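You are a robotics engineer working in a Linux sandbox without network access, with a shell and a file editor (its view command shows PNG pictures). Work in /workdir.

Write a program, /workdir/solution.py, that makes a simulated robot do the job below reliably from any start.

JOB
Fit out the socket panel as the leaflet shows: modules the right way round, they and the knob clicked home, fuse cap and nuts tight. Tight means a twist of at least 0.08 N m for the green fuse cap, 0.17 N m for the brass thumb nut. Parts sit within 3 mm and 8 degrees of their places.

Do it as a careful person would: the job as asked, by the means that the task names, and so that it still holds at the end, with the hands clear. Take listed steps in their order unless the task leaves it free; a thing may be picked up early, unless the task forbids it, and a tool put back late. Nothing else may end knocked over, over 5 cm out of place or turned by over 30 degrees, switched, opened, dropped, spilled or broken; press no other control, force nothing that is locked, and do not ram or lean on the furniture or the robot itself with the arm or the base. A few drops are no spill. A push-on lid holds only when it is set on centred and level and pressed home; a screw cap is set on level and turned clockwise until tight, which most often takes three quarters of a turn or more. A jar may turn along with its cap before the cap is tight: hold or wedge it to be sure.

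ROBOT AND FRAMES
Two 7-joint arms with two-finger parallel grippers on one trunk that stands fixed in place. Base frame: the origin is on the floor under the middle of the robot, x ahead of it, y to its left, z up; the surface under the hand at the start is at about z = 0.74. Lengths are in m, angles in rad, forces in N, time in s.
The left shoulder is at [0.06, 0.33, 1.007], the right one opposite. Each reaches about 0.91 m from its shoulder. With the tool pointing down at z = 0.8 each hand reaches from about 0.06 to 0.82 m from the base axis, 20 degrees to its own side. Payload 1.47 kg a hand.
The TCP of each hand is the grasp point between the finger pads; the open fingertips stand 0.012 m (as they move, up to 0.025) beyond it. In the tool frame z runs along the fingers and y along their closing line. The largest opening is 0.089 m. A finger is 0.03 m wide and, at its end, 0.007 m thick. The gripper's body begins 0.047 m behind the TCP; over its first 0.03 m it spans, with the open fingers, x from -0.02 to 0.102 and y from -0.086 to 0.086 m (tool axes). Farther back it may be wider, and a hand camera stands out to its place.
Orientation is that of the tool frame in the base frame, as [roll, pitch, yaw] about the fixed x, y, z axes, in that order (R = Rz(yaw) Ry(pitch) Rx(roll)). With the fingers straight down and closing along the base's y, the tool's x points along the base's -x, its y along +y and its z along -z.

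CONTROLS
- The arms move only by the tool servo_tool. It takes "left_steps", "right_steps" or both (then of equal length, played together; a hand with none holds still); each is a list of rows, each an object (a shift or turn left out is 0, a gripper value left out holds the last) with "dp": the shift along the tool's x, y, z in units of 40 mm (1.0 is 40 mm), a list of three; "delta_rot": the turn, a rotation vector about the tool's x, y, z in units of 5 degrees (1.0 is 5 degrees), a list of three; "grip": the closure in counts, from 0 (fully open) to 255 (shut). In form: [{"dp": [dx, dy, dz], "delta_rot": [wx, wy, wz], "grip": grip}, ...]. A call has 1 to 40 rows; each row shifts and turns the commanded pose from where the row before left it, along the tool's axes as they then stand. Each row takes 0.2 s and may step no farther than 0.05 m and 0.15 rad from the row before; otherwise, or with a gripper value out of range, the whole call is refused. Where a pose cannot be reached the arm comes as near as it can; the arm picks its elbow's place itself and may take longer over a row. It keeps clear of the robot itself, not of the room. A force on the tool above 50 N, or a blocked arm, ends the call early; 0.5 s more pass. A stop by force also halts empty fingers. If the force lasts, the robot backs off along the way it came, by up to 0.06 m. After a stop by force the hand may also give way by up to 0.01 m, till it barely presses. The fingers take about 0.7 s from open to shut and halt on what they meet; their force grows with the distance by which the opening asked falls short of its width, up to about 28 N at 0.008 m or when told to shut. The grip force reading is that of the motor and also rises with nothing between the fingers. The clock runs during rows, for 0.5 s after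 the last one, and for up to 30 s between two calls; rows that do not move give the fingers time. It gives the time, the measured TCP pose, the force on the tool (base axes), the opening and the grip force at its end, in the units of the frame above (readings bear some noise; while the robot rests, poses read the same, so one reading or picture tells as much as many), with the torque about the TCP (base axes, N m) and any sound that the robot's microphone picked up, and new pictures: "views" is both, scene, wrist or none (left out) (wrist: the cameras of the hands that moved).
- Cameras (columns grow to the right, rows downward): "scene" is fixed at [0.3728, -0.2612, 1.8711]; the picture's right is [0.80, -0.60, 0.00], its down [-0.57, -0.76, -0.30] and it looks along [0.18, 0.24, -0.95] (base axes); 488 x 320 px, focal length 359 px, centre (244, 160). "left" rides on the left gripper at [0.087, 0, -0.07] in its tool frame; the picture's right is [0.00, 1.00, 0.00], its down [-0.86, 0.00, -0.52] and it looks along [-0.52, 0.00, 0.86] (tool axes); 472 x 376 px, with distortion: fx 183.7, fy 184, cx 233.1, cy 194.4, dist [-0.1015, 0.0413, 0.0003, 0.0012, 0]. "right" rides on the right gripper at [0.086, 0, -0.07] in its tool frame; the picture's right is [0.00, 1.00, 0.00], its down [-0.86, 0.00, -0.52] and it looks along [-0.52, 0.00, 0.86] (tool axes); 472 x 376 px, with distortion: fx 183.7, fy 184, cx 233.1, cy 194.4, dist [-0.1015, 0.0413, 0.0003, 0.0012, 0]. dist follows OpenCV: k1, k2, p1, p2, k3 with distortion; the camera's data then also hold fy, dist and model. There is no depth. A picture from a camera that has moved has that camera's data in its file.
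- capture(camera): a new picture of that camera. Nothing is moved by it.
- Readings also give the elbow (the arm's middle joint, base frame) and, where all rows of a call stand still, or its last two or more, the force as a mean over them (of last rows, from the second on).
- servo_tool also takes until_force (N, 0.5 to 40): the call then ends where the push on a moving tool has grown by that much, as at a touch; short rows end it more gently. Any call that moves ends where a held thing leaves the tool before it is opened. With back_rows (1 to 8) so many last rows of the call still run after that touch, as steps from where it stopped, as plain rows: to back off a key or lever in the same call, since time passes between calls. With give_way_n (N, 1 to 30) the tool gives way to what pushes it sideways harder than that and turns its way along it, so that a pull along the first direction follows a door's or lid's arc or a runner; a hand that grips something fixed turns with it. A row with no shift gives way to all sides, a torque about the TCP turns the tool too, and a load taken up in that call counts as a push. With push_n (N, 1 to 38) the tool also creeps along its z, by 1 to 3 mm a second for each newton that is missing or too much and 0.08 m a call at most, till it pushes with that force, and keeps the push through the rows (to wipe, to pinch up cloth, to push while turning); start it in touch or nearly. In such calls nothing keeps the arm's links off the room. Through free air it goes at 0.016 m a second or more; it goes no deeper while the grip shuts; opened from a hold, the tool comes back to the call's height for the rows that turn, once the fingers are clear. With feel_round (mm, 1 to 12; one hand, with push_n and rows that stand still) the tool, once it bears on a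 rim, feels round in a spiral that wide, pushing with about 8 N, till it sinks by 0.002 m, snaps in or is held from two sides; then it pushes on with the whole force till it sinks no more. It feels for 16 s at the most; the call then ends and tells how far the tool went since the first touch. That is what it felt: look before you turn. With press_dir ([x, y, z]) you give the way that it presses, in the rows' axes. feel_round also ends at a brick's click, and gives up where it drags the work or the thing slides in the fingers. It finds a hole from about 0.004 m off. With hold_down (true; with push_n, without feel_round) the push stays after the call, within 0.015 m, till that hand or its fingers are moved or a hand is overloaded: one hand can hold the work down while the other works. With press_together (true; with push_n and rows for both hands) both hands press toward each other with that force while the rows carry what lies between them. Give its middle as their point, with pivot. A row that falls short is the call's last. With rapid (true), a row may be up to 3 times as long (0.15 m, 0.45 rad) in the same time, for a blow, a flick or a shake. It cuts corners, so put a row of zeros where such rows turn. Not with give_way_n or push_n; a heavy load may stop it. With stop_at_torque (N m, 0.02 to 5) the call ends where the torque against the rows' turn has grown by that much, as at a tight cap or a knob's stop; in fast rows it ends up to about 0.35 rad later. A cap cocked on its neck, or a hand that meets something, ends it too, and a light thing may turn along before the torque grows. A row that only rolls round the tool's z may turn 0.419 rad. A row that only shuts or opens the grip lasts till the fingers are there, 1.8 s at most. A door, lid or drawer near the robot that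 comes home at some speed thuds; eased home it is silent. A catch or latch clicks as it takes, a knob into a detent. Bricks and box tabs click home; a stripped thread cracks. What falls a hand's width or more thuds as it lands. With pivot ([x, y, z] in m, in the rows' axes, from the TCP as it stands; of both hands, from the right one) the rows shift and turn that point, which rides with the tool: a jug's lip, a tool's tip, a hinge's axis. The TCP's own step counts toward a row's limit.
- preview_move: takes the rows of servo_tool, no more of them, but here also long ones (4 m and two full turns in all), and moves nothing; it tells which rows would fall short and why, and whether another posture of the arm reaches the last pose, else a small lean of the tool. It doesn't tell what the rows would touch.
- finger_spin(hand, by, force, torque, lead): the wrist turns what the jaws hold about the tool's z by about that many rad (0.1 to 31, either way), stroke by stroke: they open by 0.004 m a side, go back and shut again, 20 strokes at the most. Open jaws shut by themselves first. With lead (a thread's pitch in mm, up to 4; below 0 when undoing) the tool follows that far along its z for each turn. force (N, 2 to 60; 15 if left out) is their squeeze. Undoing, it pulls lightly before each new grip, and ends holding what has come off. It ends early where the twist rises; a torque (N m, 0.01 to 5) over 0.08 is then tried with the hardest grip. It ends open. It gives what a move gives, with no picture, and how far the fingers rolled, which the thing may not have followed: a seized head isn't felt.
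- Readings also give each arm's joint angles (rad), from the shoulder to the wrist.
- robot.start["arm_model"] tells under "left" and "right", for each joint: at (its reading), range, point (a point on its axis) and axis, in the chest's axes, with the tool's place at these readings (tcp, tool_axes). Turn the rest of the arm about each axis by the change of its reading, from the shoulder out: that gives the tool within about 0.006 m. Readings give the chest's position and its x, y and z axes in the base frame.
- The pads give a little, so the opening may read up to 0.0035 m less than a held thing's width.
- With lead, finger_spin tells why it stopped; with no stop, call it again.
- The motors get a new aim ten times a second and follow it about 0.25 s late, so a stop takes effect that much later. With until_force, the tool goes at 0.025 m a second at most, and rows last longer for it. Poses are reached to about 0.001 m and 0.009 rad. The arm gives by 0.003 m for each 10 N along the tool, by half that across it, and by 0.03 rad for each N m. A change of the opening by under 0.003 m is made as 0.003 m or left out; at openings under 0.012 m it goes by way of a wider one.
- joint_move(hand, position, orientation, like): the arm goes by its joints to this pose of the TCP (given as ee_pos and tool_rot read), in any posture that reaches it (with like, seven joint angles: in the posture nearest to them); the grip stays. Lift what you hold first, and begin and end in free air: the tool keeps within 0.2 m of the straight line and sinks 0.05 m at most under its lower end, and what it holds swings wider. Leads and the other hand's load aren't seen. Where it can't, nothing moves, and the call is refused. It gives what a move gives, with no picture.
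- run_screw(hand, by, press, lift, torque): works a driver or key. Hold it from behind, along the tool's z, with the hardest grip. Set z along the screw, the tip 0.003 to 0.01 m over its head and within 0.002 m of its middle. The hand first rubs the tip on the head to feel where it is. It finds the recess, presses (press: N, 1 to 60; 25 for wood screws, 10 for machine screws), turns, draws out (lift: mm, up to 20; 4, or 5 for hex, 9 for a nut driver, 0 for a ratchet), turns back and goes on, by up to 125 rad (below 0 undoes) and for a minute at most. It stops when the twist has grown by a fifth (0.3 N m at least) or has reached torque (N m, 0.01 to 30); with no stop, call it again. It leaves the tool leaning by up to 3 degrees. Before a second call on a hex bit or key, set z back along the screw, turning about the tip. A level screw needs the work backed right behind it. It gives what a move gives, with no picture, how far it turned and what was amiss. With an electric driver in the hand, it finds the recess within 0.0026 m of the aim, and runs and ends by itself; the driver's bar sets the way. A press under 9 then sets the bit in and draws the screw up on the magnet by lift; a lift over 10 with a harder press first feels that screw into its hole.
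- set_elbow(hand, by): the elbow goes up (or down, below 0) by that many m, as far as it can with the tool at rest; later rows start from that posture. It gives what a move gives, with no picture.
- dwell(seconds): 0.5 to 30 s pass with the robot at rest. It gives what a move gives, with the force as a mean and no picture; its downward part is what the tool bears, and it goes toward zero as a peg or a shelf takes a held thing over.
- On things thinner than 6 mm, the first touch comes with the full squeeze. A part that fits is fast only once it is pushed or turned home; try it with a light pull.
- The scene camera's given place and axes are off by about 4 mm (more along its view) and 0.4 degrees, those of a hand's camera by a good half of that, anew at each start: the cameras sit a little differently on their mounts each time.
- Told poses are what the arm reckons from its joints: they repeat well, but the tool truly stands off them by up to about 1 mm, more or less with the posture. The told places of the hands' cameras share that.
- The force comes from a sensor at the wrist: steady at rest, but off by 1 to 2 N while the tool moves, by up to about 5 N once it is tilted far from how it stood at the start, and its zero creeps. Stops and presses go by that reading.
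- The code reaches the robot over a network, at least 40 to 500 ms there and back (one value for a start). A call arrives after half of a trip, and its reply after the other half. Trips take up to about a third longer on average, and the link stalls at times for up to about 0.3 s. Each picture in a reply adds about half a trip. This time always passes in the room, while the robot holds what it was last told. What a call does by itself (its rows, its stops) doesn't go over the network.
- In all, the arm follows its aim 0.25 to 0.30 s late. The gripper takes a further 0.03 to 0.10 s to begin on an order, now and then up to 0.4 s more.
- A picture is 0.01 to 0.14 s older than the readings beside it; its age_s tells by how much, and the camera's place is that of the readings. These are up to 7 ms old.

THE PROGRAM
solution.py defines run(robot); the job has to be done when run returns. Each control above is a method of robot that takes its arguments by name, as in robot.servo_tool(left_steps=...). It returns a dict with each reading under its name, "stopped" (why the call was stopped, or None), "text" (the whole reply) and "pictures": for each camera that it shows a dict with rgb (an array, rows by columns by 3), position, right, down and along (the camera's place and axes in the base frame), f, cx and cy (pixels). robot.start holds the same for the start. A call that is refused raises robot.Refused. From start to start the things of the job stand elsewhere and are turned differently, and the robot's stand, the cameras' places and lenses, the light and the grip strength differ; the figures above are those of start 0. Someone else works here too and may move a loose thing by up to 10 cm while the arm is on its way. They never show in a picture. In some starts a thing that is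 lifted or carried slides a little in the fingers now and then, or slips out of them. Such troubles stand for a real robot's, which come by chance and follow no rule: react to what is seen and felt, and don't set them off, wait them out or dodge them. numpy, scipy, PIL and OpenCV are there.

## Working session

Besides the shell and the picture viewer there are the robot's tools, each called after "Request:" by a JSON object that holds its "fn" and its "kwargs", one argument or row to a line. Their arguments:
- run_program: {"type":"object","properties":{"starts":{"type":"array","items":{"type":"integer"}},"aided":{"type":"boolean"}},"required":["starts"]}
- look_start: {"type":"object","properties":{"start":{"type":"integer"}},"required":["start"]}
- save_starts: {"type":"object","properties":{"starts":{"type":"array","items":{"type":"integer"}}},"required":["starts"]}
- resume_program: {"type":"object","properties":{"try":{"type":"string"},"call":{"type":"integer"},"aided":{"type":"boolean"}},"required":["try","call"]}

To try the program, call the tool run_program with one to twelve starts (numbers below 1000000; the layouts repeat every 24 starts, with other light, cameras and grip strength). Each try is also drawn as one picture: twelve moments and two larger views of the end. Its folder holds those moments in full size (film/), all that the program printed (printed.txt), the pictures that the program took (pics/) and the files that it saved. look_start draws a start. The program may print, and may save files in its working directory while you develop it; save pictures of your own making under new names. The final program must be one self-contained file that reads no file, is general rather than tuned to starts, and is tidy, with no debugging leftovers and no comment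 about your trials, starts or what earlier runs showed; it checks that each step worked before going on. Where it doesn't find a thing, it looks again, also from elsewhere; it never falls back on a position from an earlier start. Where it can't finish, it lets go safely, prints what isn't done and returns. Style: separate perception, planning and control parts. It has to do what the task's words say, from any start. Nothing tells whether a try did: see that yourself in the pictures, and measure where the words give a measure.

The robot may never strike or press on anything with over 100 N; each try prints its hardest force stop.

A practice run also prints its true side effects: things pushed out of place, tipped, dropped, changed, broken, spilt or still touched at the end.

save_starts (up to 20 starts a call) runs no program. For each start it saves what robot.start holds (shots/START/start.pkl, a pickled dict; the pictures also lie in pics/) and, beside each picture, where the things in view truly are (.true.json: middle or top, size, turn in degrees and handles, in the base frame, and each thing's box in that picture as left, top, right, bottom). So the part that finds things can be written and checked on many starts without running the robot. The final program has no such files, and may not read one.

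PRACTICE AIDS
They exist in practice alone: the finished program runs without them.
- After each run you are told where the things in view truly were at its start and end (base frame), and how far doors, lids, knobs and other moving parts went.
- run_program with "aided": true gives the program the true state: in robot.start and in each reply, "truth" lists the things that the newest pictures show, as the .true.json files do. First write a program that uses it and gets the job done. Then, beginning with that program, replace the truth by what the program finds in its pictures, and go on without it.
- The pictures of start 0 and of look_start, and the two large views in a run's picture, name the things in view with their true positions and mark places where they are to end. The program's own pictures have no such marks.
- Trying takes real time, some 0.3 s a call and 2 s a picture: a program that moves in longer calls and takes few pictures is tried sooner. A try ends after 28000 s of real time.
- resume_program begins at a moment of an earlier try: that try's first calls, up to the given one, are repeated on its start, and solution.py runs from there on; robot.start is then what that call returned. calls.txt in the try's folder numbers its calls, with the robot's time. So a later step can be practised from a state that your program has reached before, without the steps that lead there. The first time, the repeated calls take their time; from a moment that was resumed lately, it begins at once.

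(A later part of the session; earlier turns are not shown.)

```bash
cd /workdir && cat src/50_job.py | sed -n 1,420p
```

```text
# ======================================================================================================
# The job
# ======================================================================================================

PARTS = {SOCKET: 3, CHARGER: 1, TIMER: 1, WHITE_SWITCH: 4, RED_SWITCH: 1, PILOT: 1, KNOB: 1, FUSE_STAND: 1,
         CAP: 1, NARROW_PLATE: 1, WIDE_PLATE: 1, NUT: 4}

# For the left hand, in the panel's frame: the TCP's place and height, the hand's twist and its lean.
SURVEY = [(-0.12, 0.10, 0.90, 110, 0), (0.02, 0.07, 0.90, 10, 0), (0.04, 0.18, 0.90, -110, 0),
          (0.24, 0.39, 0.90, 0, 30), (0.06, 0.34, 0.90, 0, 30), (-0.12, 0.32, 0.90, 0, 15)]


class GivenUp(Exception):
    """A step cannot be done."""


class Job:
    def __init__(self, robot):
        self.robot = robot
        self.arms = {side: Arm(robot, side) for side in SIDES}
        self.wanted = {**PARTS, FUSE: 1}
        self.bench = None
        self.done = []
        self.random = np.random.default_rng(0)
        self.held = None  # the part in a hand, with its grasp

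    # ---- getting about

    def travel(self, arm, goal, room, opening=None, load=None):
        """Brings the arm to the goal, with the other one parked. load holds the points of a held part."""
        for other in self.arms.values():
            if other is not arm:
                self.park(other, room)
        self.route(arm, goal, room, opening, load)

    @staticmethod
    def route(arm, goal, room, opening=None, load=None):
        route = plan_route(arm.chain, arm.joints, arm.pose, goal, room, opening or arm.opening, load)
        if route is None:
            raise Mishap(f"there is no clear way for the {arm.side} arm")
        rise, swings = route
        if rise:
            arm.rise(rise)
        if opening and abs(opening - arm.opening) > 2 * MM:
            arm.set_opening(opening)
        for pose, joints in swings if load is None else in_stages(arm.chain, arm.joints, swings):
            arm.swing(pose, joints)
        if arm.aim.p[2] > goal.p[2]:
            arm.move(goal, rest=1)
        arm.trim(goal, 4 * MM, 3 * DEG, 1)

    def park(self, arm, room):
        if not arm.parked:
            self.route(arm, Pose(hand_turn(0, 0), PARKING[arm.side]), room)
            arm.parked = True

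    # ---- looking

    def look_round(self, arm, wander=0.0):
        """Views of this arm's half of the bench and of the panel, taken up to wander to the side of the usual."""
        room, views = Room(self.bench), []
        mirror = 1 if arm.side == "left" else -1
        for far, left, z, twisted, lean in SURVEY:
            place = np.r_[self.bench.panel((far, mirror * (left - wander * self.random.random()), 0))[:2], z]
            yaw = azimuth(arm.side, place) + mirror * twisted * DEG
            self.travel(arm, Pose(hand_turn(yaw, lean * DEG), place), room, FULL_OPENING)
            views.append(arm.look())
        return views

    def survey(self):
        """Finds the panel, calibrates the hand cameras on it, and finds the parts."""
        views = [View(self.robot.start["pictures"]["scene"])] + [arm.start_view for arm in self.arms.values()]
        for arm in self.arms.values():
            place = np.array([0.42, 0.8 * SHOULDERS[arm.side][1], 1.04])
            towards = azimuth(arm.side, place)
            arm.move(Pose(turn(wrap(towards - azimuth(arm.side, arm.aim.p)) * EZ) @ arm.aim.R, place))
            ready = Pose(hand_turn(towards, 0), place)
            arm.swing(ready, arm.chain.posture(ready))
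        panel = find_panel(views) or find_panel(views + [arm.look() for arm in self.arms.values()])
        if panel is None:
            raise GivenUp("the panel was not found")
        self.bench, views, panels = Bench(panel), [], []
        for arm in self.arms.values():
            own = self.look_round(arm)
            arm.mount, panel = calibrate(own, self.bench.panel)
            views += own
            panels.append(np.r_[panel.p, heading(panel.R[:, 0])])
        self.bench = Bench(level_pose(*np.mean(panels, axis=0)))
        self.bench.find_parts(PARTS, views, self.bench.panel.p, 1.5)
        self.bench.find_surroundings(views)

    def look_at(self, point, direction, distance, part=None):
        """A view of the point, or of the part there; no two of them are taken from quite the same direction."""
        room, direction = Room(self.bench), unit(unit(direction) + self.random.normal(0, 0.1, 3))
        side, pose = plan_look(point, direction, distance, self.arms["left"].camera, room, self.bench.heights(part))
        self.travel(self.arms[side], pose, room, FULL_OPENING)
        return self.arms[side].look()

    def look_closely(self, point, spread, distance):
        """Three views of the point from all round, each about spread off the vertical."""
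        return [self.look_at(point, EZ + spread * side, distance) for side in circle(2000, 0, count=3)]

    def find_in(self, kind, views, near, radius):
        """Looks for parts of the kind about the point near, on the bench and then on other things."""
        if kind is FUSE and self.bench.sees_fuse_in_stand(views):
            return True
        if self.bench.find_parts({kind: self.wanted[kind]}, views, near, radius):
            return True
        guesses = [] if kind in PLATES else self.bench.perches(kind, views, near)[:3]
        return any(self.bench.find_perched(guess, self.look_closely(guess.centre, 0.55, 0.19)) for guess in guesses)

    def search(self, kind, near=None):
        """Looks for parts of the kind: first around the point near, then all over the bench."""
        if near is not None:
            near = np.r_[near[:2], TABLE_Z]
            if self.find_in(kind, self.look_closely(near, 0.35, 0.27), near, 0.25):
                return
        views = [view for arm in self.arms.values() for view in self.look_round(arm, 0.08)]
        self.find_in(kind, views, self.bench.panel.p if near is None else near, 1.5)

    def lose(self, part):
        """Forgets a part that is not where it was thought to be, and looks for it."""
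        self.bench.loose.remove(part)
        self.search(part.kind, part.centre)

    def inspect(self, part):
        """Looks at the part from one side after another until its way round is known."""
        for _ in range(8):
            if part.sure:
                return
            face = part.pose.R[:, 2]
            if part.kind.marks and face[2] < -0.5:
                break
            if part.kind.round and abs(face[2]) > 0.5:
                direction = EZ + 0.7 * unit(SHOULDERS["left"] - part.centre)
            else:
                direction = EZ if part.kind is PILOT else 1.2 * EZ + face
            if not find_again(part, self.bench.view_of(part, self.look_at(part.centre, direction, 0.16, part))):
                self.lose(part)
                raise Mishap(f"the {part.kind.name} is not where it was")
            orient(part)

    # ---- taking and putting down

    def confirm(self, part, view):
        """Checks in a view from close by that the part still lies where and as it was planned."""
        before, view = part.pose, self.bench.view_of(part, view)
        if not find_again(part, view, self.bench.shapes(part)):
            self.lose(part)
            raise Mishap(f"the {part.kind.name} is not where it was")
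        if np.linalg.norm(part.pose.p - before.p) > 7 * MM:
            part.views, part.sure = [view], part.kind in PLATES
            raise Mishap(f"the {part.kind.name} has been moved")
        if part.kind.marks and part.upright and face_evidence(part.kind, part.pose, [view]) < 0:
            part.views = [view]
            orient(part)
            if np.linalg.norm(turn_vector(before.R.T @ part.pose.R)) > 30 * DEG:
                raise Mishap(f"the {part.kind.name} lies another way round")

    def approach(self, part, grasp, room):
        """Brings the open fingers round the part; gives the pose that they were aimed at."""
        arm = self.arms[grasp.side]
        self.travel(arm, (part.pose * grasp.hold).shifted(HOVER * EZ), room, grasp.opening)
        if not part.perched:
            self.confirm(part.stand or part, arm.look())
        if part.stand:
            part.pose.p = part.stand.pose(FUSE_IN_STAND.p)
        goal = part.pose * grasp.hold
        above = goal.shifted((part.corners[:, 2].max() + 6 * MM - goal(finger_points(grasp.opening))[:, 2].min()) * EZ)
        arm.move(above, rest=1)
        arm.trim(above)
        thin = np.ptp(part.corners[:, 2]) < 7 * MM  # then the fingertips have to stand on the bench
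        if arm.feel_down(goal.shifted(-2 * MM * thin * EZ), 5, 2 * MM if thin else 4 * MM):
            if arm.pose.p[2] - goal.p[2] > (6 if part.perched else 3) * MM:
                raise Mishap(f"the fingers met something on their way to the {part.kind.name}")
            if not thin:
                arm.rise(MM)
        return goal

    def pick(self, part, grasp, room):
        """Takes the part and lifts it."""
        arm = self.arms[grasp.side]
        goal = self.approach(part, grasp, room)
        arm.set_opening(0)
        if part.stand:
            part.stand, self.bench.fuse_in_stand = None, False
            self.bench.loose.append(part)
        if arm.opening < 0.5 * part.kind.size.min() if grasp.askew else abs(arm.opening - grasp.width) > 4 * MM:
            arm.set_opening(max(grasp.opening, arm.opening + 4 * MM))
            arm.rise()
            self.lose(part)
            raise Mishap(f"the fingers did not close on the {part.kind.name} as planned")
        stood_off = goal.R.T @ (arm.pose.p - goal.p) * (1, 0, 1)  # the pads centre the part between them
        grasp.hold, grasp.width = grasp.hold * Pose(p=stood_off), arm.opening
        if part.kind in PLATES and arm.opening < 0.02 and abs(grasp.hold.R[1, 1]) < 0.5:  # held by its faces
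            face, pad = part.pose.R[:, 2], goal.R[:, 1]
            grasp.hold = part.pose.turned(turn_onto(face, pad * np.sign(pad @ face)), part.centre).inverse() * goal
        if part.perched and arm.feel_down(arm.aim.shifted(0.02 * EZ), 7):
            arm.set_opening(max(grasp.opening, arm.opening + 4 * MM))
            raise Mishap(f"what was taken for the {part.kind.name} does not come away")
        self.held = part, grasp
        arm.rise(0.03)

    def carry(self, part, grasp, end, height, room):
        """Brings the held part to this height over its end pose and looks how it is held; gives the view."""
        arm = self.arms[grasp.side]
        load, goal = grasp.hold.inverse()(part.kind.skin), end.shifted(height * EZ) * grasp.hold
        for pose in plan_detour(arm.side, arm.pose, goal, self.bench):
            self.travel(arm, pose.shifted(max(room.headroom(pose, arm.opening, load), 0) * EZ), room, load=load)
        self.travel(arm, goal, room, load=load)
        if arm.opening < 0.5 * grasp.width:
            raise Mishap(f"the {part.kind.name} has slipped out")
        view = arm.look()
        part.pose = find_held(part.kind, arm.pose * grasp.hold.inverse(), view)
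        grasp.hold = part.pose.inverse() * arm.pose
        return view

    def let_go(self, grasp, gap, aside=0.0):
        arm = self.arms[grasp.side]
        arm.set_opening(grasp.width + 2 * gap)
        self.held = None
        arm.move(arm.aim.shifted(HOVER * EZ + aside), step=0.02)

    def set_down(self, part, grasp, end, room):
        """Puts the held part on the bench. A plate that is held on edge is tipped onto its back."""
        arm, unsure = self.arms[grasp.side], (20 if grasp.askew else 6) * MM
        self.carry(part, grasp, end, 0.03, room)
        goal, floor = end * grasp.hold, end(part.kind.body.corners)[:, 2].min()
        if not arm.feel_down(goal.shifted(8 * MM * EZ), 5):
            arm.feel_down(goal.shifted(-unsure * EZ), 3, 2 * MM)
        if arm.pose.p[2] - goal.p[2] > unsure + 6 * MM:
            raise Mishap(f"something lies where the {part.kind.name} was to be put down")
        part.pose = resting(part.kind, end.R, (arm.pose * grasp.hold.inverse())(part.kind.body.centre), floor)
        part.views, part.sure = [], part.sure and not grasp.askew
        on_edge = part.kind in PLATES and abs(end.R[2, 2]) < 0.5
        self.let_go(grasp, 6 * MM, -0.06 * on_edge * end.R[:, 2] * (1, 1, 0))
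        if grasp.askew:
            self.lose(part)

    def put_aside(self, part, grasp, failed):
        """Puts the held part on the bench wherever there is room, and looks how it has come to lie."""
        room, grasp.askew = Room(self.bench, part, failed), True
        places = plan_setting_down(part.kind, grasp, lean_to_camera(self.arms[grasp.side].pose), room, 12)
        if not places:
            raise GivenUp(f"there is no place to put down the {part.kind.name}")
        failed.append(places[0][1] * grasp.hold)
        self.set_down(part, grasp, places[0][1], room)
        failed.pop()

    # ---- fitting

    def offer(self, part, grasp, seat, end, room):
        """Lowers the held part onto its seat until it bears; gives the tool's pose for the part fully home."""
        arm, entry = self.arms[grasp.side], (seat.rim - seat.foot) * MM
        in_panel = self.bench.panel.inverse() * end
        view = self.carry(part, grasp, end, entry + 0.016, room)
        view = view.behind([(part.kind.shape, part.pose)])
        panel = self.bench.locate_panel(view, seat.pose.p, 0.3 if part.kind in PLATES else 0.11)
        home = panel * in_panel * grasp.hold
        above = home.shifted((entry + 4 * MM) * EZ)
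        arm.move(above, step=0.01, rest=1)
        if part.kind in PLATES:
            arm.trim(above, 0.4 * MM, 0.15 * DEG, 4)
        else:
            arm.trim(above)
        arm.heard = ""
        arm.feel_down(home.shifted(-4 * MM * EZ), 4, 2 * MM)
        return home

    def insert(self, part, grasp, seat, end, room):
        """Brings the held part into the mouth of its seat; gives the pose that the part has when it is home."""
        arm = self.arms[grasp.side]
        for _ in range(3):
            home = self.offer(part, grasp, seat, end, room)
            if arm.pose.p[2] - home.p[2] > seat.entered * MM or seat.kind is NUT:
                arm.feel_in(10, 4)
            if arm.pose.p[2] - home.p[2] < seat.entered * MM:
                return home * grasp.hold.inverse()
            arm.rise(0.02)
        raise Mishap(f"{seat} did not go in")

    def feel_seated(self, part, seat):
        """Checks with the shut fingertips that the part is down in its seat, and presses one home that clicks."""
        room = Room(self.bench)
        side, pose = plan_touch(part.pose(part.kind.shape.high * EZ), room)
        arm = self.arms[side]
        self.travel(arm, pose.shifted(0.03 * EZ), room, MM)
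        touched = arm.feel_down(pose.shifted(-8 * MM * EZ), 3, 3 * MM)
        if touched and seat.fastening == "click":
            arm.press(38, 2.6)
            arm.ease_off()
        proud = arm.pose.p[2] - pose.p[2]
        arm.rise()
        if not touched:
            self.lose(part)
            raise Mishap(f"{seat} is not in its place")
        if proud > 2 * MM:
            part.pose = part.pose.shifted(proud * EZ)
            raise Mishap(f"{seat} is not fully down")

    def stroke(self, part, grasp, seat, turned, angle, step, torque):
        """Turns a part on its thread by half a turn; gives how far it went and whether the twist has risen to torque.

        The stroke begins and ends with the fingers across the panel, where they have room to open.
        """
        arm, lead = self.arms[grasp.side], seat.pitch * MM / (2 * np.pi)
        height = part.kind.grip_height * MM + fingertip(grasp.width) + max(2 * np.pi * seat.turns - turned, 0) * lead
        start = Pose(hand_turn(heading(self.bench.panel.R[:, 0]) + angle / 2, 0), part.pose.p + height * EZ)
        if not arm.reach_round(start, grasp.width + 6.5 * MM, 9 * MM):
            return 0.0, False
        rolled, risen = arm.wring(angle, angle * lead, step, torque)
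        if arm.opening < 0.5 * grasp.width:
            raise Mishap(f"{seat} is gone")
        return rolled, risen

    def screw_home(self, part, grasp, seat):
        """Turns the held part down until it twice stands its torque; if that comes too soon or never, takes it off."""
        arm, full = self.arms[grasp.side], 2 * np.pi * seat.turns
        turned, stood = 0.0, 0
        for _ in range(2 * seat.turns + 8):
            step = 0.4 if turned < full - 4 else 0.12
            margin = 1.5 if turned < full + 4 else 1.2  # weak fingers slip before they reach the first
            rolled, risen = self.stroke(part, grasp, seat, turned, np.pi, step, margin * seat.torque)
            turned, stood = turned + rolled, stood + 1 if risen else 0
            if stood == 2:
                break
        if stood == 2 and turned > 0.85 * full:
            return self.let_go(grasp, 3 * MM)
        for left in np.arange(min(turned, full), -2 * np.pi, -np.pi):
            self.stroke(part, grasp, seat, left, -np.pi, 0.4, 1.0)
        if arm.go(arm.aim.shifted(0.012 * EZ), step=3 * MM, until_force=6):
            raise Mishap(f"{seat} did not screw down")
        self.let_go(grasp, 3 * MM)
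        raise GivenUp(f"{seat} is stuck on its thread")

    def fit(self, part, grasp, seat, end, room):
        """Brings the held part home in its seat and lets go of it."""
        arm = self.arms[grasp.side]
        part.pose = self.insert(part, grasp, seat, end, room)
        if seat.fastening == "thread":
            return self.screw_home(part, grasp, seat)
        if seat.fastening == "click":
            for _ in range(2):
                if "snap" not in arm.heard:
                    arm.press(38, 2.6)
            arm.ease_off()
        self.let_go(grasp, 3.5 * MM)
        if part.kind not in PLATES and "snap" not in arm.heard:
            self.feel_seated(part, seat)

    # ---- the steps of the leaflet

    def next_part(self, seat):
        """The loose part for the seat; the fuse is given as it stands in its stand."""
        def sought():
            return FUSE_STAND if seat.kind is FUSE and self.bench.fuse_in_stand else seat.kind

        for _ in range(3):
            if not self.bench.of_kind(sought()):
                self.search(sought())
        if not self.bench.of_kind(sought()):
            raise GivenUp(f"the {seat.kind.name} was not found")
        in_front = np.array([self.bench.panel.p[0] - 0.16, 0, TABLE_Z])
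        part = min(self.bench.of_kind(sought()), key=lambda p: np.linalg.norm(p.centre - in_front) - p.perched)
        return Part(FUSE, part.pose * FUSE_IN_STAND, sure=True, stand=part) if part.kind is FUSE_STAND else part

    def recover(self, failed):
        """Lifts the hands clear; puts down a part that is still held, and looks for one that has fallen."""
        for arm in self.arms.values():
            if not arm.parked:
                arm.aim = arm.pose
                arm.rise(0.03)
        for part in [part for part in self.bench.loose if part.perched and not self.held]:
            self.lose(part)
        if self.held:
            part, grasp = self.held
            arm = self.arms[grasp.side]
            part.pose = arm.pose * grasp.hold.inverse()
            if arm.opening > 0.5 * grasp.width:
                return self.put_aside(part, grasp, failed)
            self.held = None
            self.lose(part)

    def advance(self, seat, failed):
        """Makes the next move with a part for the seat; tells whether the part is now fitted.

        The pose that the hand is on its way to is kept in failed until it has done its work there.
        """
        part = self.next_part(seat)
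        self.inspect(part)
        room = Room(self.bench, part.stand or part, failed)
        move = plan_move(part, seat, room)
        if move is None:
            raise GivenUp(f"the {part.kind.name} is out of reach")
        failed.append(part.pose * move.grasp.hold)
        self.pick(part, move.grasp, room)
        failed.pop()
        if move.end is None:
            self.put_aside(part, move.grasp, failed)
            return False
        failed.append(move.end * move.grasp.hold)
        if move.seats:
            self.fit(part, move.grasp, seat, move.end, room)
            self.bench.loose.remove(part)
        else:
            self.set_down(part, move.grasp, move.end, room)
        failed.pop()
        return move.seats

    def fill(self, seat):
        """Does one step of the leaflet."""
        troubled, failed = False, []
        for _ in range(16):
            try:
                if troubled:
                    self.recover(failed)
                troubled = False
                if self.advance(seat, failed):
```

```bash
cd /workdir && sed -n 420,460p src/50_job.py; cat src/30_plan.py
```

```text
                if self.advance(seat, failed):
                    self.bench.fitted.append((seat.kind, seat.pose))
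                    self.wanted[seat.kind] -= 1
                    self.done.append(seat)
                    return
            except Mishap as mishap:
                print(f"Trying again: {mishap}.")
                troubled = True
        raise GivenUp(f"{seat} could not be fitted")

    def release(self):
        """Lowers a part that is still held until it bears, and lets go of it."""
        if self.held:
            grasp = self.held[1]
            arm = self.arms[grasp.side]
            arm.aim = arm.pose
            arm.feel_down(arm.pose.shifted((TABLE_Z - arm.pose.p[2]) * EZ), 3)
            self.let_go(grasp, 6 * MM)

    def finish(self):
        """Leaves both hands empty and clear of the work."""
        steps = [self.release] + [lambda arm=arm: self.park(arm, Room(self.bench)) for arm in self.arms.values()]
        for step in steps if self.bench else ():
            try:
                step()
            except Mishap as mishap:
                print(f"While clearing away: {mishap}.")


def run(robot):
    job = Job(robot)
    try:
        job.survey()
        for seat in LEAFLET:
            job.fill(seat)
    except (GivenUp, Mishap) as reason:
        print(f"Stopping: {reason}.")
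    job.finish()
    left = [seat.kind.name for seat in LEAFLET if seat not in job.done]
    print("Not fitted: " + ", ".join(left) + "." if left else "The panel is fitted out.")


# ======================================================================================================
# Planning
# ======================================================================================================

SIDES = ("left", "right")
SHOULDERS = {"left": np.array([0.06, 0.33, 1.007]), "right": np.array([0.06, -0.33, 1.007])}
PARKING = {"left": np.array([0.33, 0.33, 1.0]), "right": np.array([0.33, -0.33, 1.0])}
RELAY_COST = 1.0  # the cost of putting a part down and taking it up again; all costs are in this unit
HOVER = 0.045


def hand_turn(yaw, lean):
    """The tool's axes with its camera on the side yaw and the fingers leaning by lean toward that side."""
    cy, sy, cl, sl = np.cos(yaw), np.sin(yaw), np.cos(lean), np.sin(lean)
    return np.array([[cy * cl, sy, cy * sl], [sy * cl, -cy, sy * sl], [sl, 0, -cl]])


def yaw_of(pose):
    return heading(pose.R[:, 1]) + np.pi / 2


def lean_of(pose):
    return angle_between(pose.R[:, 2], -EZ)


def lean_to_camera(pose):
    return float(np.arcsin(np.clip(pose.R[2, 0], -1, 1)))


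def azimuth(side, point):
    return heading(point - SHOULDERS[side])


def twist(side, pose):
    """About how far the last joint stands from the middle of its range."""
    return wrap(yaw_of(pose) - azimuth(side, pose.p))


def strain(side, pose):
    """Near 0 for a pose that the arm takes with ease, over 1 for one at its limits."""
    wrist = pose.p - 0.247 * pose.R[:, 2]
    offset = wrist - SHOULDERS[side]
    along = offset @ pose.R[:, 2]
    across = np.sqrt(max(offset @ offset - along ** 2, 0))
    stretch, twisted = np.hypot(along, across - 0.076), abs(twist(side, pose))
    lean = lean_of(pose)
    from_other_hand = np.linalg.norm(wrist - PARKING[side] * (1, -1, 1))
    beyond = max(stretch - 0.627, 0.5 * (0.29 - across), 0.3 * (0.25 - offset[0]), 0.5 * (0.29 - from_other_hand),
                 0.1 * (twisted - 160 * DEG + 0.5 * lean), 0.1 * (lean - 14 * DEG - twisted) * (lean > 55 * DEG), 0)
    return (beyond / 0.012) ** 2 + 0.1 * (twisted / np.pi) ** 2 + 0.05 * (stretch / 0.63) ** 6 + max(0.4 - across, 0)


class Room:
    """The heights that a hand has to keep above while it deals with one part, and the poses that have failed."""

    def __init__(self, bench, without=None, failed=()):
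        self.failed = list(failed)
        known, clutter = bench.heights(without), bench.clutter.copy()
        for part in bench.loose:
            cv2.fillConvexPoly(clutter, MAP.outline(part.centre + (part.corners - part.centre) * 1.8), TABLE_Z, shift=4)
        self.panel, self.rack = bench.panel, bench.rack
        self.tight = self._widened(np.maximum(known, clutter), 2 * MM)
        self.roomy = self._widened(self.tight, 6 * MM)
        self.wide = self._widened(self.roomy, 6 * MM)
        self._space = None

    @staticmethod
    def _widened(heights, by):
        size = 2 * round(by / MAP.cell) + 1
        return cv2.dilate(heights, cv2.getStructuringElement(cv2.MORPH_ELLIPSE, (size, size)))

    @staticmethod
    def depth(heights, points):
        """How far the points reach under the heights; below 0 where they are clear."""
        return float((heights[MAP.index(points)] - points[:, 2]).max())

    def effort(self, side, pose):
        """The strain of coming down to the pose, and more where a pose like it has failed."""
        failures = sum(np.linalg.norm(other.p - pose.p) < 0.03
                       and np.linalg.norm(turn_vector(other.R.T @ pose.R)) < 20 * DEG for other in self.failed)
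        return max(strain(side, pose), strain(side, pose.shifted(HOVER * EZ))) + 0.6 * failures

    def crowding(self, pose, opening, load=None):
        """Near 0 where the hand and the points of its load are well clear, over 1 where they would touch."""
        fingers, body = pose(finger_points(opening)), pose(HAND_BODY)
        touching = max(self.depth(self.tight, fingers), self.depth(self.roomy, body) + 2 * MM)
        if load is not None:
            touching = max(touching, self.depth(self.tight, pose(load)) - 1.5 * MM)
        near = max(self.depth(self.roomy, fingers), self.depth(self.wide, body) + 10 * MM)
        return 2 * np.sqrt(max(touching, 0) / MM) + 0.3 * np.clip(near / (5 * MM), 0, 1)

    def headroom(self, pose, opening, load=None):
        """How much higher the hand has to be to travel safely."""
        points = np.vstack([finger_points(opening), HAND_BODY] + ([] if load is None else [load]))
        points = pose(points)
        return max(self.depth(self.roomy, points), TABLE_Z + 0.026 - points[:, 2].min()) + 0.018

    def free_spots(self):
        """Places on the bench in front of the panel that both arms reach, with their costs, best first."""
        if self._space is None:
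            self._space = ndimage.distance_transform_edt(self.tight < TABLE_Z + MM) * MAP.cell
        spots = [np.array([self.panel.p[0] - back, y, TABLE_Z])
                 for back in (0.13, 0.16, 0.19, 0.22) for y in np.arange(-0.16, 0.161, 0.04)]
        costs = [(max(0.075 - self._space[MAP.index(spot)], 0) / 0.03) ** 2
                 + np.linalg.norm(spot - (self.panel.p[0] - 0.16, 0, TABLE_Z)) for spot in spots]
        return sorted(zip(costs, spots), key=lambda entry: entry[0])


class Chain:
    """The joints of an arm, as the robot describes them at its start."""

    def __init__(self, start, side, tool):
        model = start["arm_model"][side]
        chest = Pose(np.transpose(start["chest axes"]), start["chest position"])
        self.side, self.tool = side, tool
        self.points, self.axes = chest(model["point"]), unit(model["axis"]) @ chest.R.T
        self.zero = np.array(model["at"])
        self.low, self.high = np.transpose(model["range"]) + [[0.12], [-0.12]]
        self.low[5] = -35 * DEG  # bent back any farther, the hand comes near the forearm

    def follow(self, joints):
        """The tool's pose at these joint angles, and its rates of shift and turn with each of them."""
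        link, points, axes = Pose(), [], []
        for point, axis, angle in zip(self.points, self.axes, joints - self.zero):
            points.append(link(point))
            axes.append(link.R @ axis)
            link = link * Pose().turned(turn(angle * axis), point)
        tool = link * self.tool
        return tool, np.hstack([np.cross(axes, tool.p - np.array(points)), axes]).T

    def settle(self, pose, joints, wanted, weights):
        """The joint angles for the pose that lie nearest to the wanted ones, and how badly they do."""
        scale = np.array([300, 300, 300, 100, 100, 100])

        def misfit(q):
            tool = self.follow(q)[0]
            return np.r_[scale * np.r_[tool.p - pose.p, turn_vector(tool.R @ pose.R.T)], weights * (q - wanted)]

        found = least_squares(misfit, np.clip(joints, self.low, self.high), bounds=(self.low, self.high),
                              jac=lambda q: np.vstack([scale[:, None] * self.follow(q)[1], np.diag(weights)]),
                              ftol=1e-4, max_nfev=60)
        return found.x, found.cost

    def posture(self, pose, near=None):
        """The joint angles for the pose with the elbow straight up and the wrist's joints far from their ends."""
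        sense = -self.axes[0, 2]
        guess = np.array([-sense * azimuth(self.side, pose.p), 0.5, 0, 1.8, 0, 1, sense * twist(self.side, pose)])
        guesses = [guess + bend * np.eye(7)[4] for bend in (0, -1.2, 1.2)] if near is None else [near]
        weights = np.array([0.01, 0.01, 1, 0.01, 0.35, 0.01, 0.12])
        return min((self.settle(pose, q, np.zeros(7), weights) for q in guesses), key=lambda found: found[1])[0]


def plan_route(chain, joints, start, goal, room, opening, load=None):
    """A way from start to goal: how far to rise first, and the poses and postures to swing through then.

    The last of these poses lies straight over the goal.
    """
    heights = np.array([0, 0.012, 0.025, 0.04, 0.06, 0.09, 0.13])
    final = chain.posture(goal)
    firsts = [chain.settle(start.shifted(h * EZ), joints, joints, np.full(7, 0.3))[0] for h in heights]
    lasts = [chain.posture(goal.shifted(h * EZ), final) for h in heights]

    def shortfall(a, b):
        steps = np.linspace(a, b, int(np.abs(b - a).max() / (6 * DEG) + np.abs(b - a)[:4].max() / (3 * DEG)) + 2)
        return max(0.0, *(room.headroom(chain.follow(q)[0], opening, load) for q in steps))

    best = np.inf, None
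    for i, j in sorted(np.ndindex(len(heights), len(heights)), key=lambda ij: heights[list(ij)].sum()):
        if heights[i] + heights[j] >= best[0]:
            break
        cost = heights[i] + heights[j] + 50 * shortfall(firsts[i], lasts[j])
        if cost < best[0]:
            best = cost, (heights[i], [(goal.shifted(heights[j] * EZ), lasts[j])])
    if best[0] > 0.3:
        middle = Pose(hand_turn(0, 0), (0.47, 0.5 * SHOULDERS[chain.side][1], 1.0))
        over = chain.posture(middle)
        cost = 0.3 + 50 * (shortfall(firsts[-2], over) + shortfall(over, lasts[-2]))
        if cost < best[0]:
            best = cost, (heights[-2], [(middle, over), (goal.shifted(heights[-2] * EZ), lasts[-2])])
    return best[1] if best[0] < 1 else None


def plan_detour(side, start, goal, bench):
    """The poses by way of which a small part is carried round the loose plates: it would be lost under them."""
    far, left, z = bench.panel.inverse()(start.p)
    if far < 0.07 or abs(left) < 0.2 or not any(part.kind in PLATES for part in bench.loose):
        return []
    place = bench.panel((0.03, np.sign(left) * 0.29, max(z, goal.p[2] - TABLE_Z)))
    return [Pose(turn((azimuth(side, place) - azimuth(side, start.p)) * EZ) @ start.R, place)]


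def in_stages(chain, joints, swings, stride=0.08):
    """Yields the swings cut into short ones, which the arm takes gently."""
    for pose, end in swings:
        path = [chain.follow(q)[0].p for q in np.linspace(joints, end, 9)]
        length = np.linalg.norm(np.diff(path, axis=0), axis=1).sum()
        for q in np.linspace(joints, end, int(length / stride) + 2)[1:-1]:
            yield chain.follow(q)[0], q
        yield pose, end
        joints = end


def plan_look(point, direction, distance, camera, room, heights):
    """An arm and a pose from which its camera sees the point over the heights, about from the direction."""
    options = []
    for yaw in np.arange(24) * 15 * DEG:
        for lean in np.array([-15, 0, 15, 30, 45, 60]) * DEG:
            R = hand_turn(yaw, lean)
            for aim in (-0.35, 0, 0.2):
                sight = R @ camera.R @ unit((0, aim, 1))
                hidden = room.depth(heights, point - 5 * MM * EZ - np.outer(np.arange(0.01, 0.09, 0.004), sight))
                miss = 3 * angle_between(-sight, direction) ** 2 + 0.2 * abs(aim) + np.clip(hidden / 0.01, 0, 1.5)
                for farther in (1, 1.25, 1.6) if miss < 4 else ():
                    pose = Pose(R, point - sight * distance * farther - R @ camera.p)
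                    options += [(miss + farther + strain(side, pose), side, pose) for side in SIDES]
    best = np.inf, None, None
    for cost, side, pose in sorted(options, key=lambda option: option[0]):
        if cost >= best[0]:
            break
        cost += 100 * max(room.headroom(pose, FULL_OPENING), 0)
        if cost < best[0]:
            best = cost, side, pose
    return best[1:]


def plan_touch(point, room):
    """An arm and a pose in which its shut fingertips stand on the point."""
    poses = [Pose(hand_turn(yaw, 0), point + fingertip(0) * EZ) for yaw in np.arange(24) * 15 * DEG]
    return min(((side, pose) for side in SIDES for pose in poses),
               key=lambda option: room.effort(*option) + room.crowding(option[1].shifted(5 * MM * EZ), 0))


@dataclass(eq=False)
class Grasp:
    """A way to take a part; hold is the tool's pose in the part's frame."""
    side: str
    hold: Pose
    width: float
    opening: float
    cost: float
    askew: bool = False


@dataclass(eq=False)
class Move:
    """A grasp and the pose that the part is to be brought to: in its seat, on the bench, or None for anywhere."""
    grasp: Grasp
    end: Pose
    cost: float
    seats: bool


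def pinch(middle, yaw, lean, low, contact, width):
    """The tool's pose with the pads on a part at the height contact and their lowest corner at low."""
    R, slope, depth = hand_turn(yaw, lean), max(np.tan(abs(lean)), 1e-6), contact - low
    cover = min(depth / slope, 30 * MM / np.cos(lean) - depth * slope) - depth * slope
    way = 1 if lean >= 0 else -1
    corner = np.r_[middle[:2] - way * cover / 2 * np.array([np.cos(yaw), np.sin(yaw)]), low]
    return Pose(R, corner - R @ (-way * 15 * MM, 0, fingertip(width)))


def pinches(part, leans, grip_height, slides, askew):
    """Yields tool poses on the part, each with the width between the pads, a cost and whether it is askew."""
    kind, corners = part.kind, part.pose(part.kind.body.corners)
    foot, top = corners[:, 2].min(), corners[:, 2].max()
    low = foot + grip_height if grip_height else max(foot + (0.1 if kind is FUSE else 1.5) * MM, top - 20 * MM)
    on_its_side = kind.round and abs(part.pose.R[2, 2]) < 0.5
    contact = part.centre[2] if on_its_side else low + 0.65 * (top - low)
    base = heading(part.pose.R[:, 2] if abs(part.pose.R[2, 2]) < 0.5 else part.pose.R[:, 0])
    for step in range(24):
        yaw, off = base + step * 15 * DEG, min(step % 6, -step % 6) if on_its_side or not kind.round else 0
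        ahead, across = hand_turn(yaw, 0).T[:2]
        span = (part.corners - part.centre) @ across
        width = np.ptp(span)
        awkward = width > (2 * kind.size[0] if kind is FUSE else np.ptp(corners @ across) + MM)
        if (askew or not off) and width < 0.07:
            for lean in leans:
                for slide in slides:
                    middle = part.centre + slide * ahead + (span.min() + width / 2) * across
                    cost = 0.6 * lean ** 2 + 10 * abs(slide) + 0.3 * awkward + (0.5 + 0.15 * off if off else 0)
                    yield pinch(middle, yaw, lean, low, contact, width), width, cost, bool(off)


def rib_pinches(plate):
    """Tool poses on the rib between the two middle windows of the wide plate."""
    for yaw in heading(plate.pose.R[:, 0]) + np.array([0, np.pi]):
        for lean in np.array([0, 10, 20, 30]) * DEG:
            pose = pinch(plate.centre, yaw, lean, plate.pose.p[2] + MM, plate.centre[2] + 2 * MM, 13 * MM)
            yield pose, 13 * MM, 0.6 * lean ** 2, False


def rate_grasps(part, candidates, room):
    """The candidates as grasps of either arm, best first."""
    grasps, back = [], part.pose.inverse()
    for pose, width, cost, askew in candidates:
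        efforts = {side: room.effort(side, pose) for side in SIDES}
        if min(efforts.values()) > 4:
            continue
        closed = room.crowding(pose, width)
        crowding, opening = min((max(closed, room.crowding(pose, width + 2 * gap)) + extra, width + 2 * gap)
                                for gap, extra in ((7 * MM, 0), (4.5 * MM, 0.1), (2.5 * MM, 0.35)))
        grasps += [Grasp(side, back * pose, width, opening, cost + crowding + efforts[side], askew) for side in SIDES]
    return sorted(grasps, key=lambda grasp: grasp.cost)


def plan_seating(part, seat, room):
    """The best move that takes the part straight to its seat, or None."""
    kind, target = part.kind, room.panel * seat.pose
    if part.upright:
        leans = {FUSE: (0, 10, 20, 30, 40), NARROW_PLATE: (0, 8, 15), WIDE_PLATE: (0, 8, 15)}.get(kind, (0,))
        slides = (0, -12, 12) if kind in PLATES else (0,) if kind.round else (0, -5, 5)
        candidates = pinches(part, np.array(leans) * DEG, kind.grip_height * MM,
                             np.array(slides) * MM, False)
    elif kind is FUSE:
        candidates = pinches(part, np.array([60, 66, 72]) * DEG, 0, [-11 * MM], False)
    else:
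        return None
    ends = [target * level_pose(0, 0, 0, yaw) for yaw in np.arange(24 if kind.round else 1) * 15 * DEG]
    best = None
    for grasp in rate_grasps(part, candidates, room):
        if best and grasp.cost >= best.cost:
            break
        for end in ends:
            pose = end * grasp.hold
            cost = grasp.cost + room.effort(grasp.side, pose)
            if lean_of(pose) < 70 * DEG and (best is None or cost < best.cost):
                cost += room.crowding(pose, grasp.width + 6 * MM)
                if best is None or cost < best.cost:
                    best = Move(grasp, end, cost, True)
    return best


def plan_setting_down(kind, grasp, lean, room, count):
    """Costs and poses, best first, in which the hand can set its part down while it leans by lean."""
    load, options, spots = grasp.hold.inverse()(kind.skin), [], room.free_spots()[:count]
    if kind in PLATES and room.rack and not grasp.askew:
        spots.append((-0.3, room.rack((-4 * MM, 0, RACK.high[2]))))
    for spot_cost, spot in spots:
        for yaw in heading(room.panel.R[:, 0]) + np.arange(24) * 15 * DEG:
            R = hand_turn(yaw, lean) @ grasp.hold.R.T
            if kind in PLATES and R[:, 1] @ room.panel.R[:, 1] < 0.985:
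                continue
            end = resting(kind, R, spot, spot[2])
            pose = end * grasp.hold
            cost = spot_cost + room.effort(grasp.side, pose)
            if cost < 3:
                options.append((cost + room.crowding(pose, grasp.width + 10 * MM, load), end))
    return sorted(options, key=lambda option: option[0])


def standing_up_grasps(part, room):
    """The grasps in which a quarter turn about the closing line, camera upward, brings the part's top nearer to up."""
    def suits(pose, width, *_):
        top, camera_side = part.pose.R[:, 2], turn(yaw_of(pose) * EZ)[:, 0]
        over_bench = (pose(finger_points(width)) @ camera_side).min() - (part.corners @ camera_side).min()
        return over_bench > 2.5 * MM and (top @ camera_side > 0.9 or top[2] < -0.9)

    candidates = pinches(part, np.array([-25, -18]) * DEG, 1.5 * MM, np.arange(0, 14, 2.6) * MM, False)
    return rate_grasps(part, [candidate for candidate in candidates if suits(*candidate)], room)


def plan_rescue(part, room):
    """The move that takes a perched part as well as it can be got at, or None."""
    kind, height = part.kind, np.ptp(part.corners[:, 2])
    candidates = [(*rib[:3], True) for rib in rib_pinches(part)] if kind is WIDE_PLATE and part.upright else []
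    for share in (0, 0.3, 0.5, 0.7):
        candidates += [(pose, width + 3 * MM, cost + share, True) for pose, width, cost, _ in pinches(
            part, np.array([0, 15, 30]) * DEG, share * height, np.array([0, -6, 6]) * MM, kind not in PLATES)]
    return next((Move(grasp, None, grasp.cost, False) for grasp in rate_grasps(part, candidates, room)), None)


def cost_to_go(part, seat, room):
    """About what it will cost to bring the part to its seat."""
    move = plan_seating(part, seat, room)
    costs = [move.cost if move else np.inf]
    if not part.upright and part.kind is not FUSE:
        relays = 2 if part.pose.R[2, 2] < -0.9 else 1
        costs += [relays * RELAY_COST + grasp.cost for grasp in standing_up_grasps(part, room)[:1]]
    return min(costs + [6.0])


def plan_move(part, seat, room):
    """The next move for the part: to its seat, or to the bench in front of the panel on the way there."""
    if part.perched:
        return plan_rescue(part, room)
    best = plan_seating(part, seat, room)
    if best and (best.cost < RELAY_COST or (part.kind is FUSE and part.upright)):
        return best
    kind = part.kind
    if kind in PLATES:
        candidates = rib_pinches(part) if kind is WIDE_PLATE else pinches(
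            part, np.array([15, 25, 35]) * DEG, MM, np.array([0, -20, 20]) * MM, False)
    else:
        candidates = pinches(part, np.arange(0, 51, 10) * DEG, 0, np.array([0, -5, 5]) * MM, True)
    ways = [(grasp, 0) for grasp in rate_grasps(part, candidates, room)[:3]]
    if not part.upright and kind is not FUSE:
        ways = [(grasp, np.pi / 2) for grasp in standing_up_grasps(part, room)[:3]] + ways
    at_present = cost_to_go(part, seat, room)
    for grasp, tip in ways:
        lean = lean_to_camera(part.pose * grasp.hold) + tip
        least = grasp.cost + RELAY_COST + (0 if tip or part.upright or kind is FUSE else RELAY_COST)
        for cost, end in plan_setting_down(kind, grasp, lean, room, 12 if tip or kind in PLATES else 5)[:20]:
            if best and least + cost > best.cost - 0.45:
                break
            afterwards = cost_to_go(Part(kind, end), seat, room)
            cost += grasp.cost + RELAY_COST + afterwards
            if (tip or afterwards < at_present - 0.2) and (best is None or cost < best.cost):
                best = Move(grasp, end, cost, False)
    return best
```

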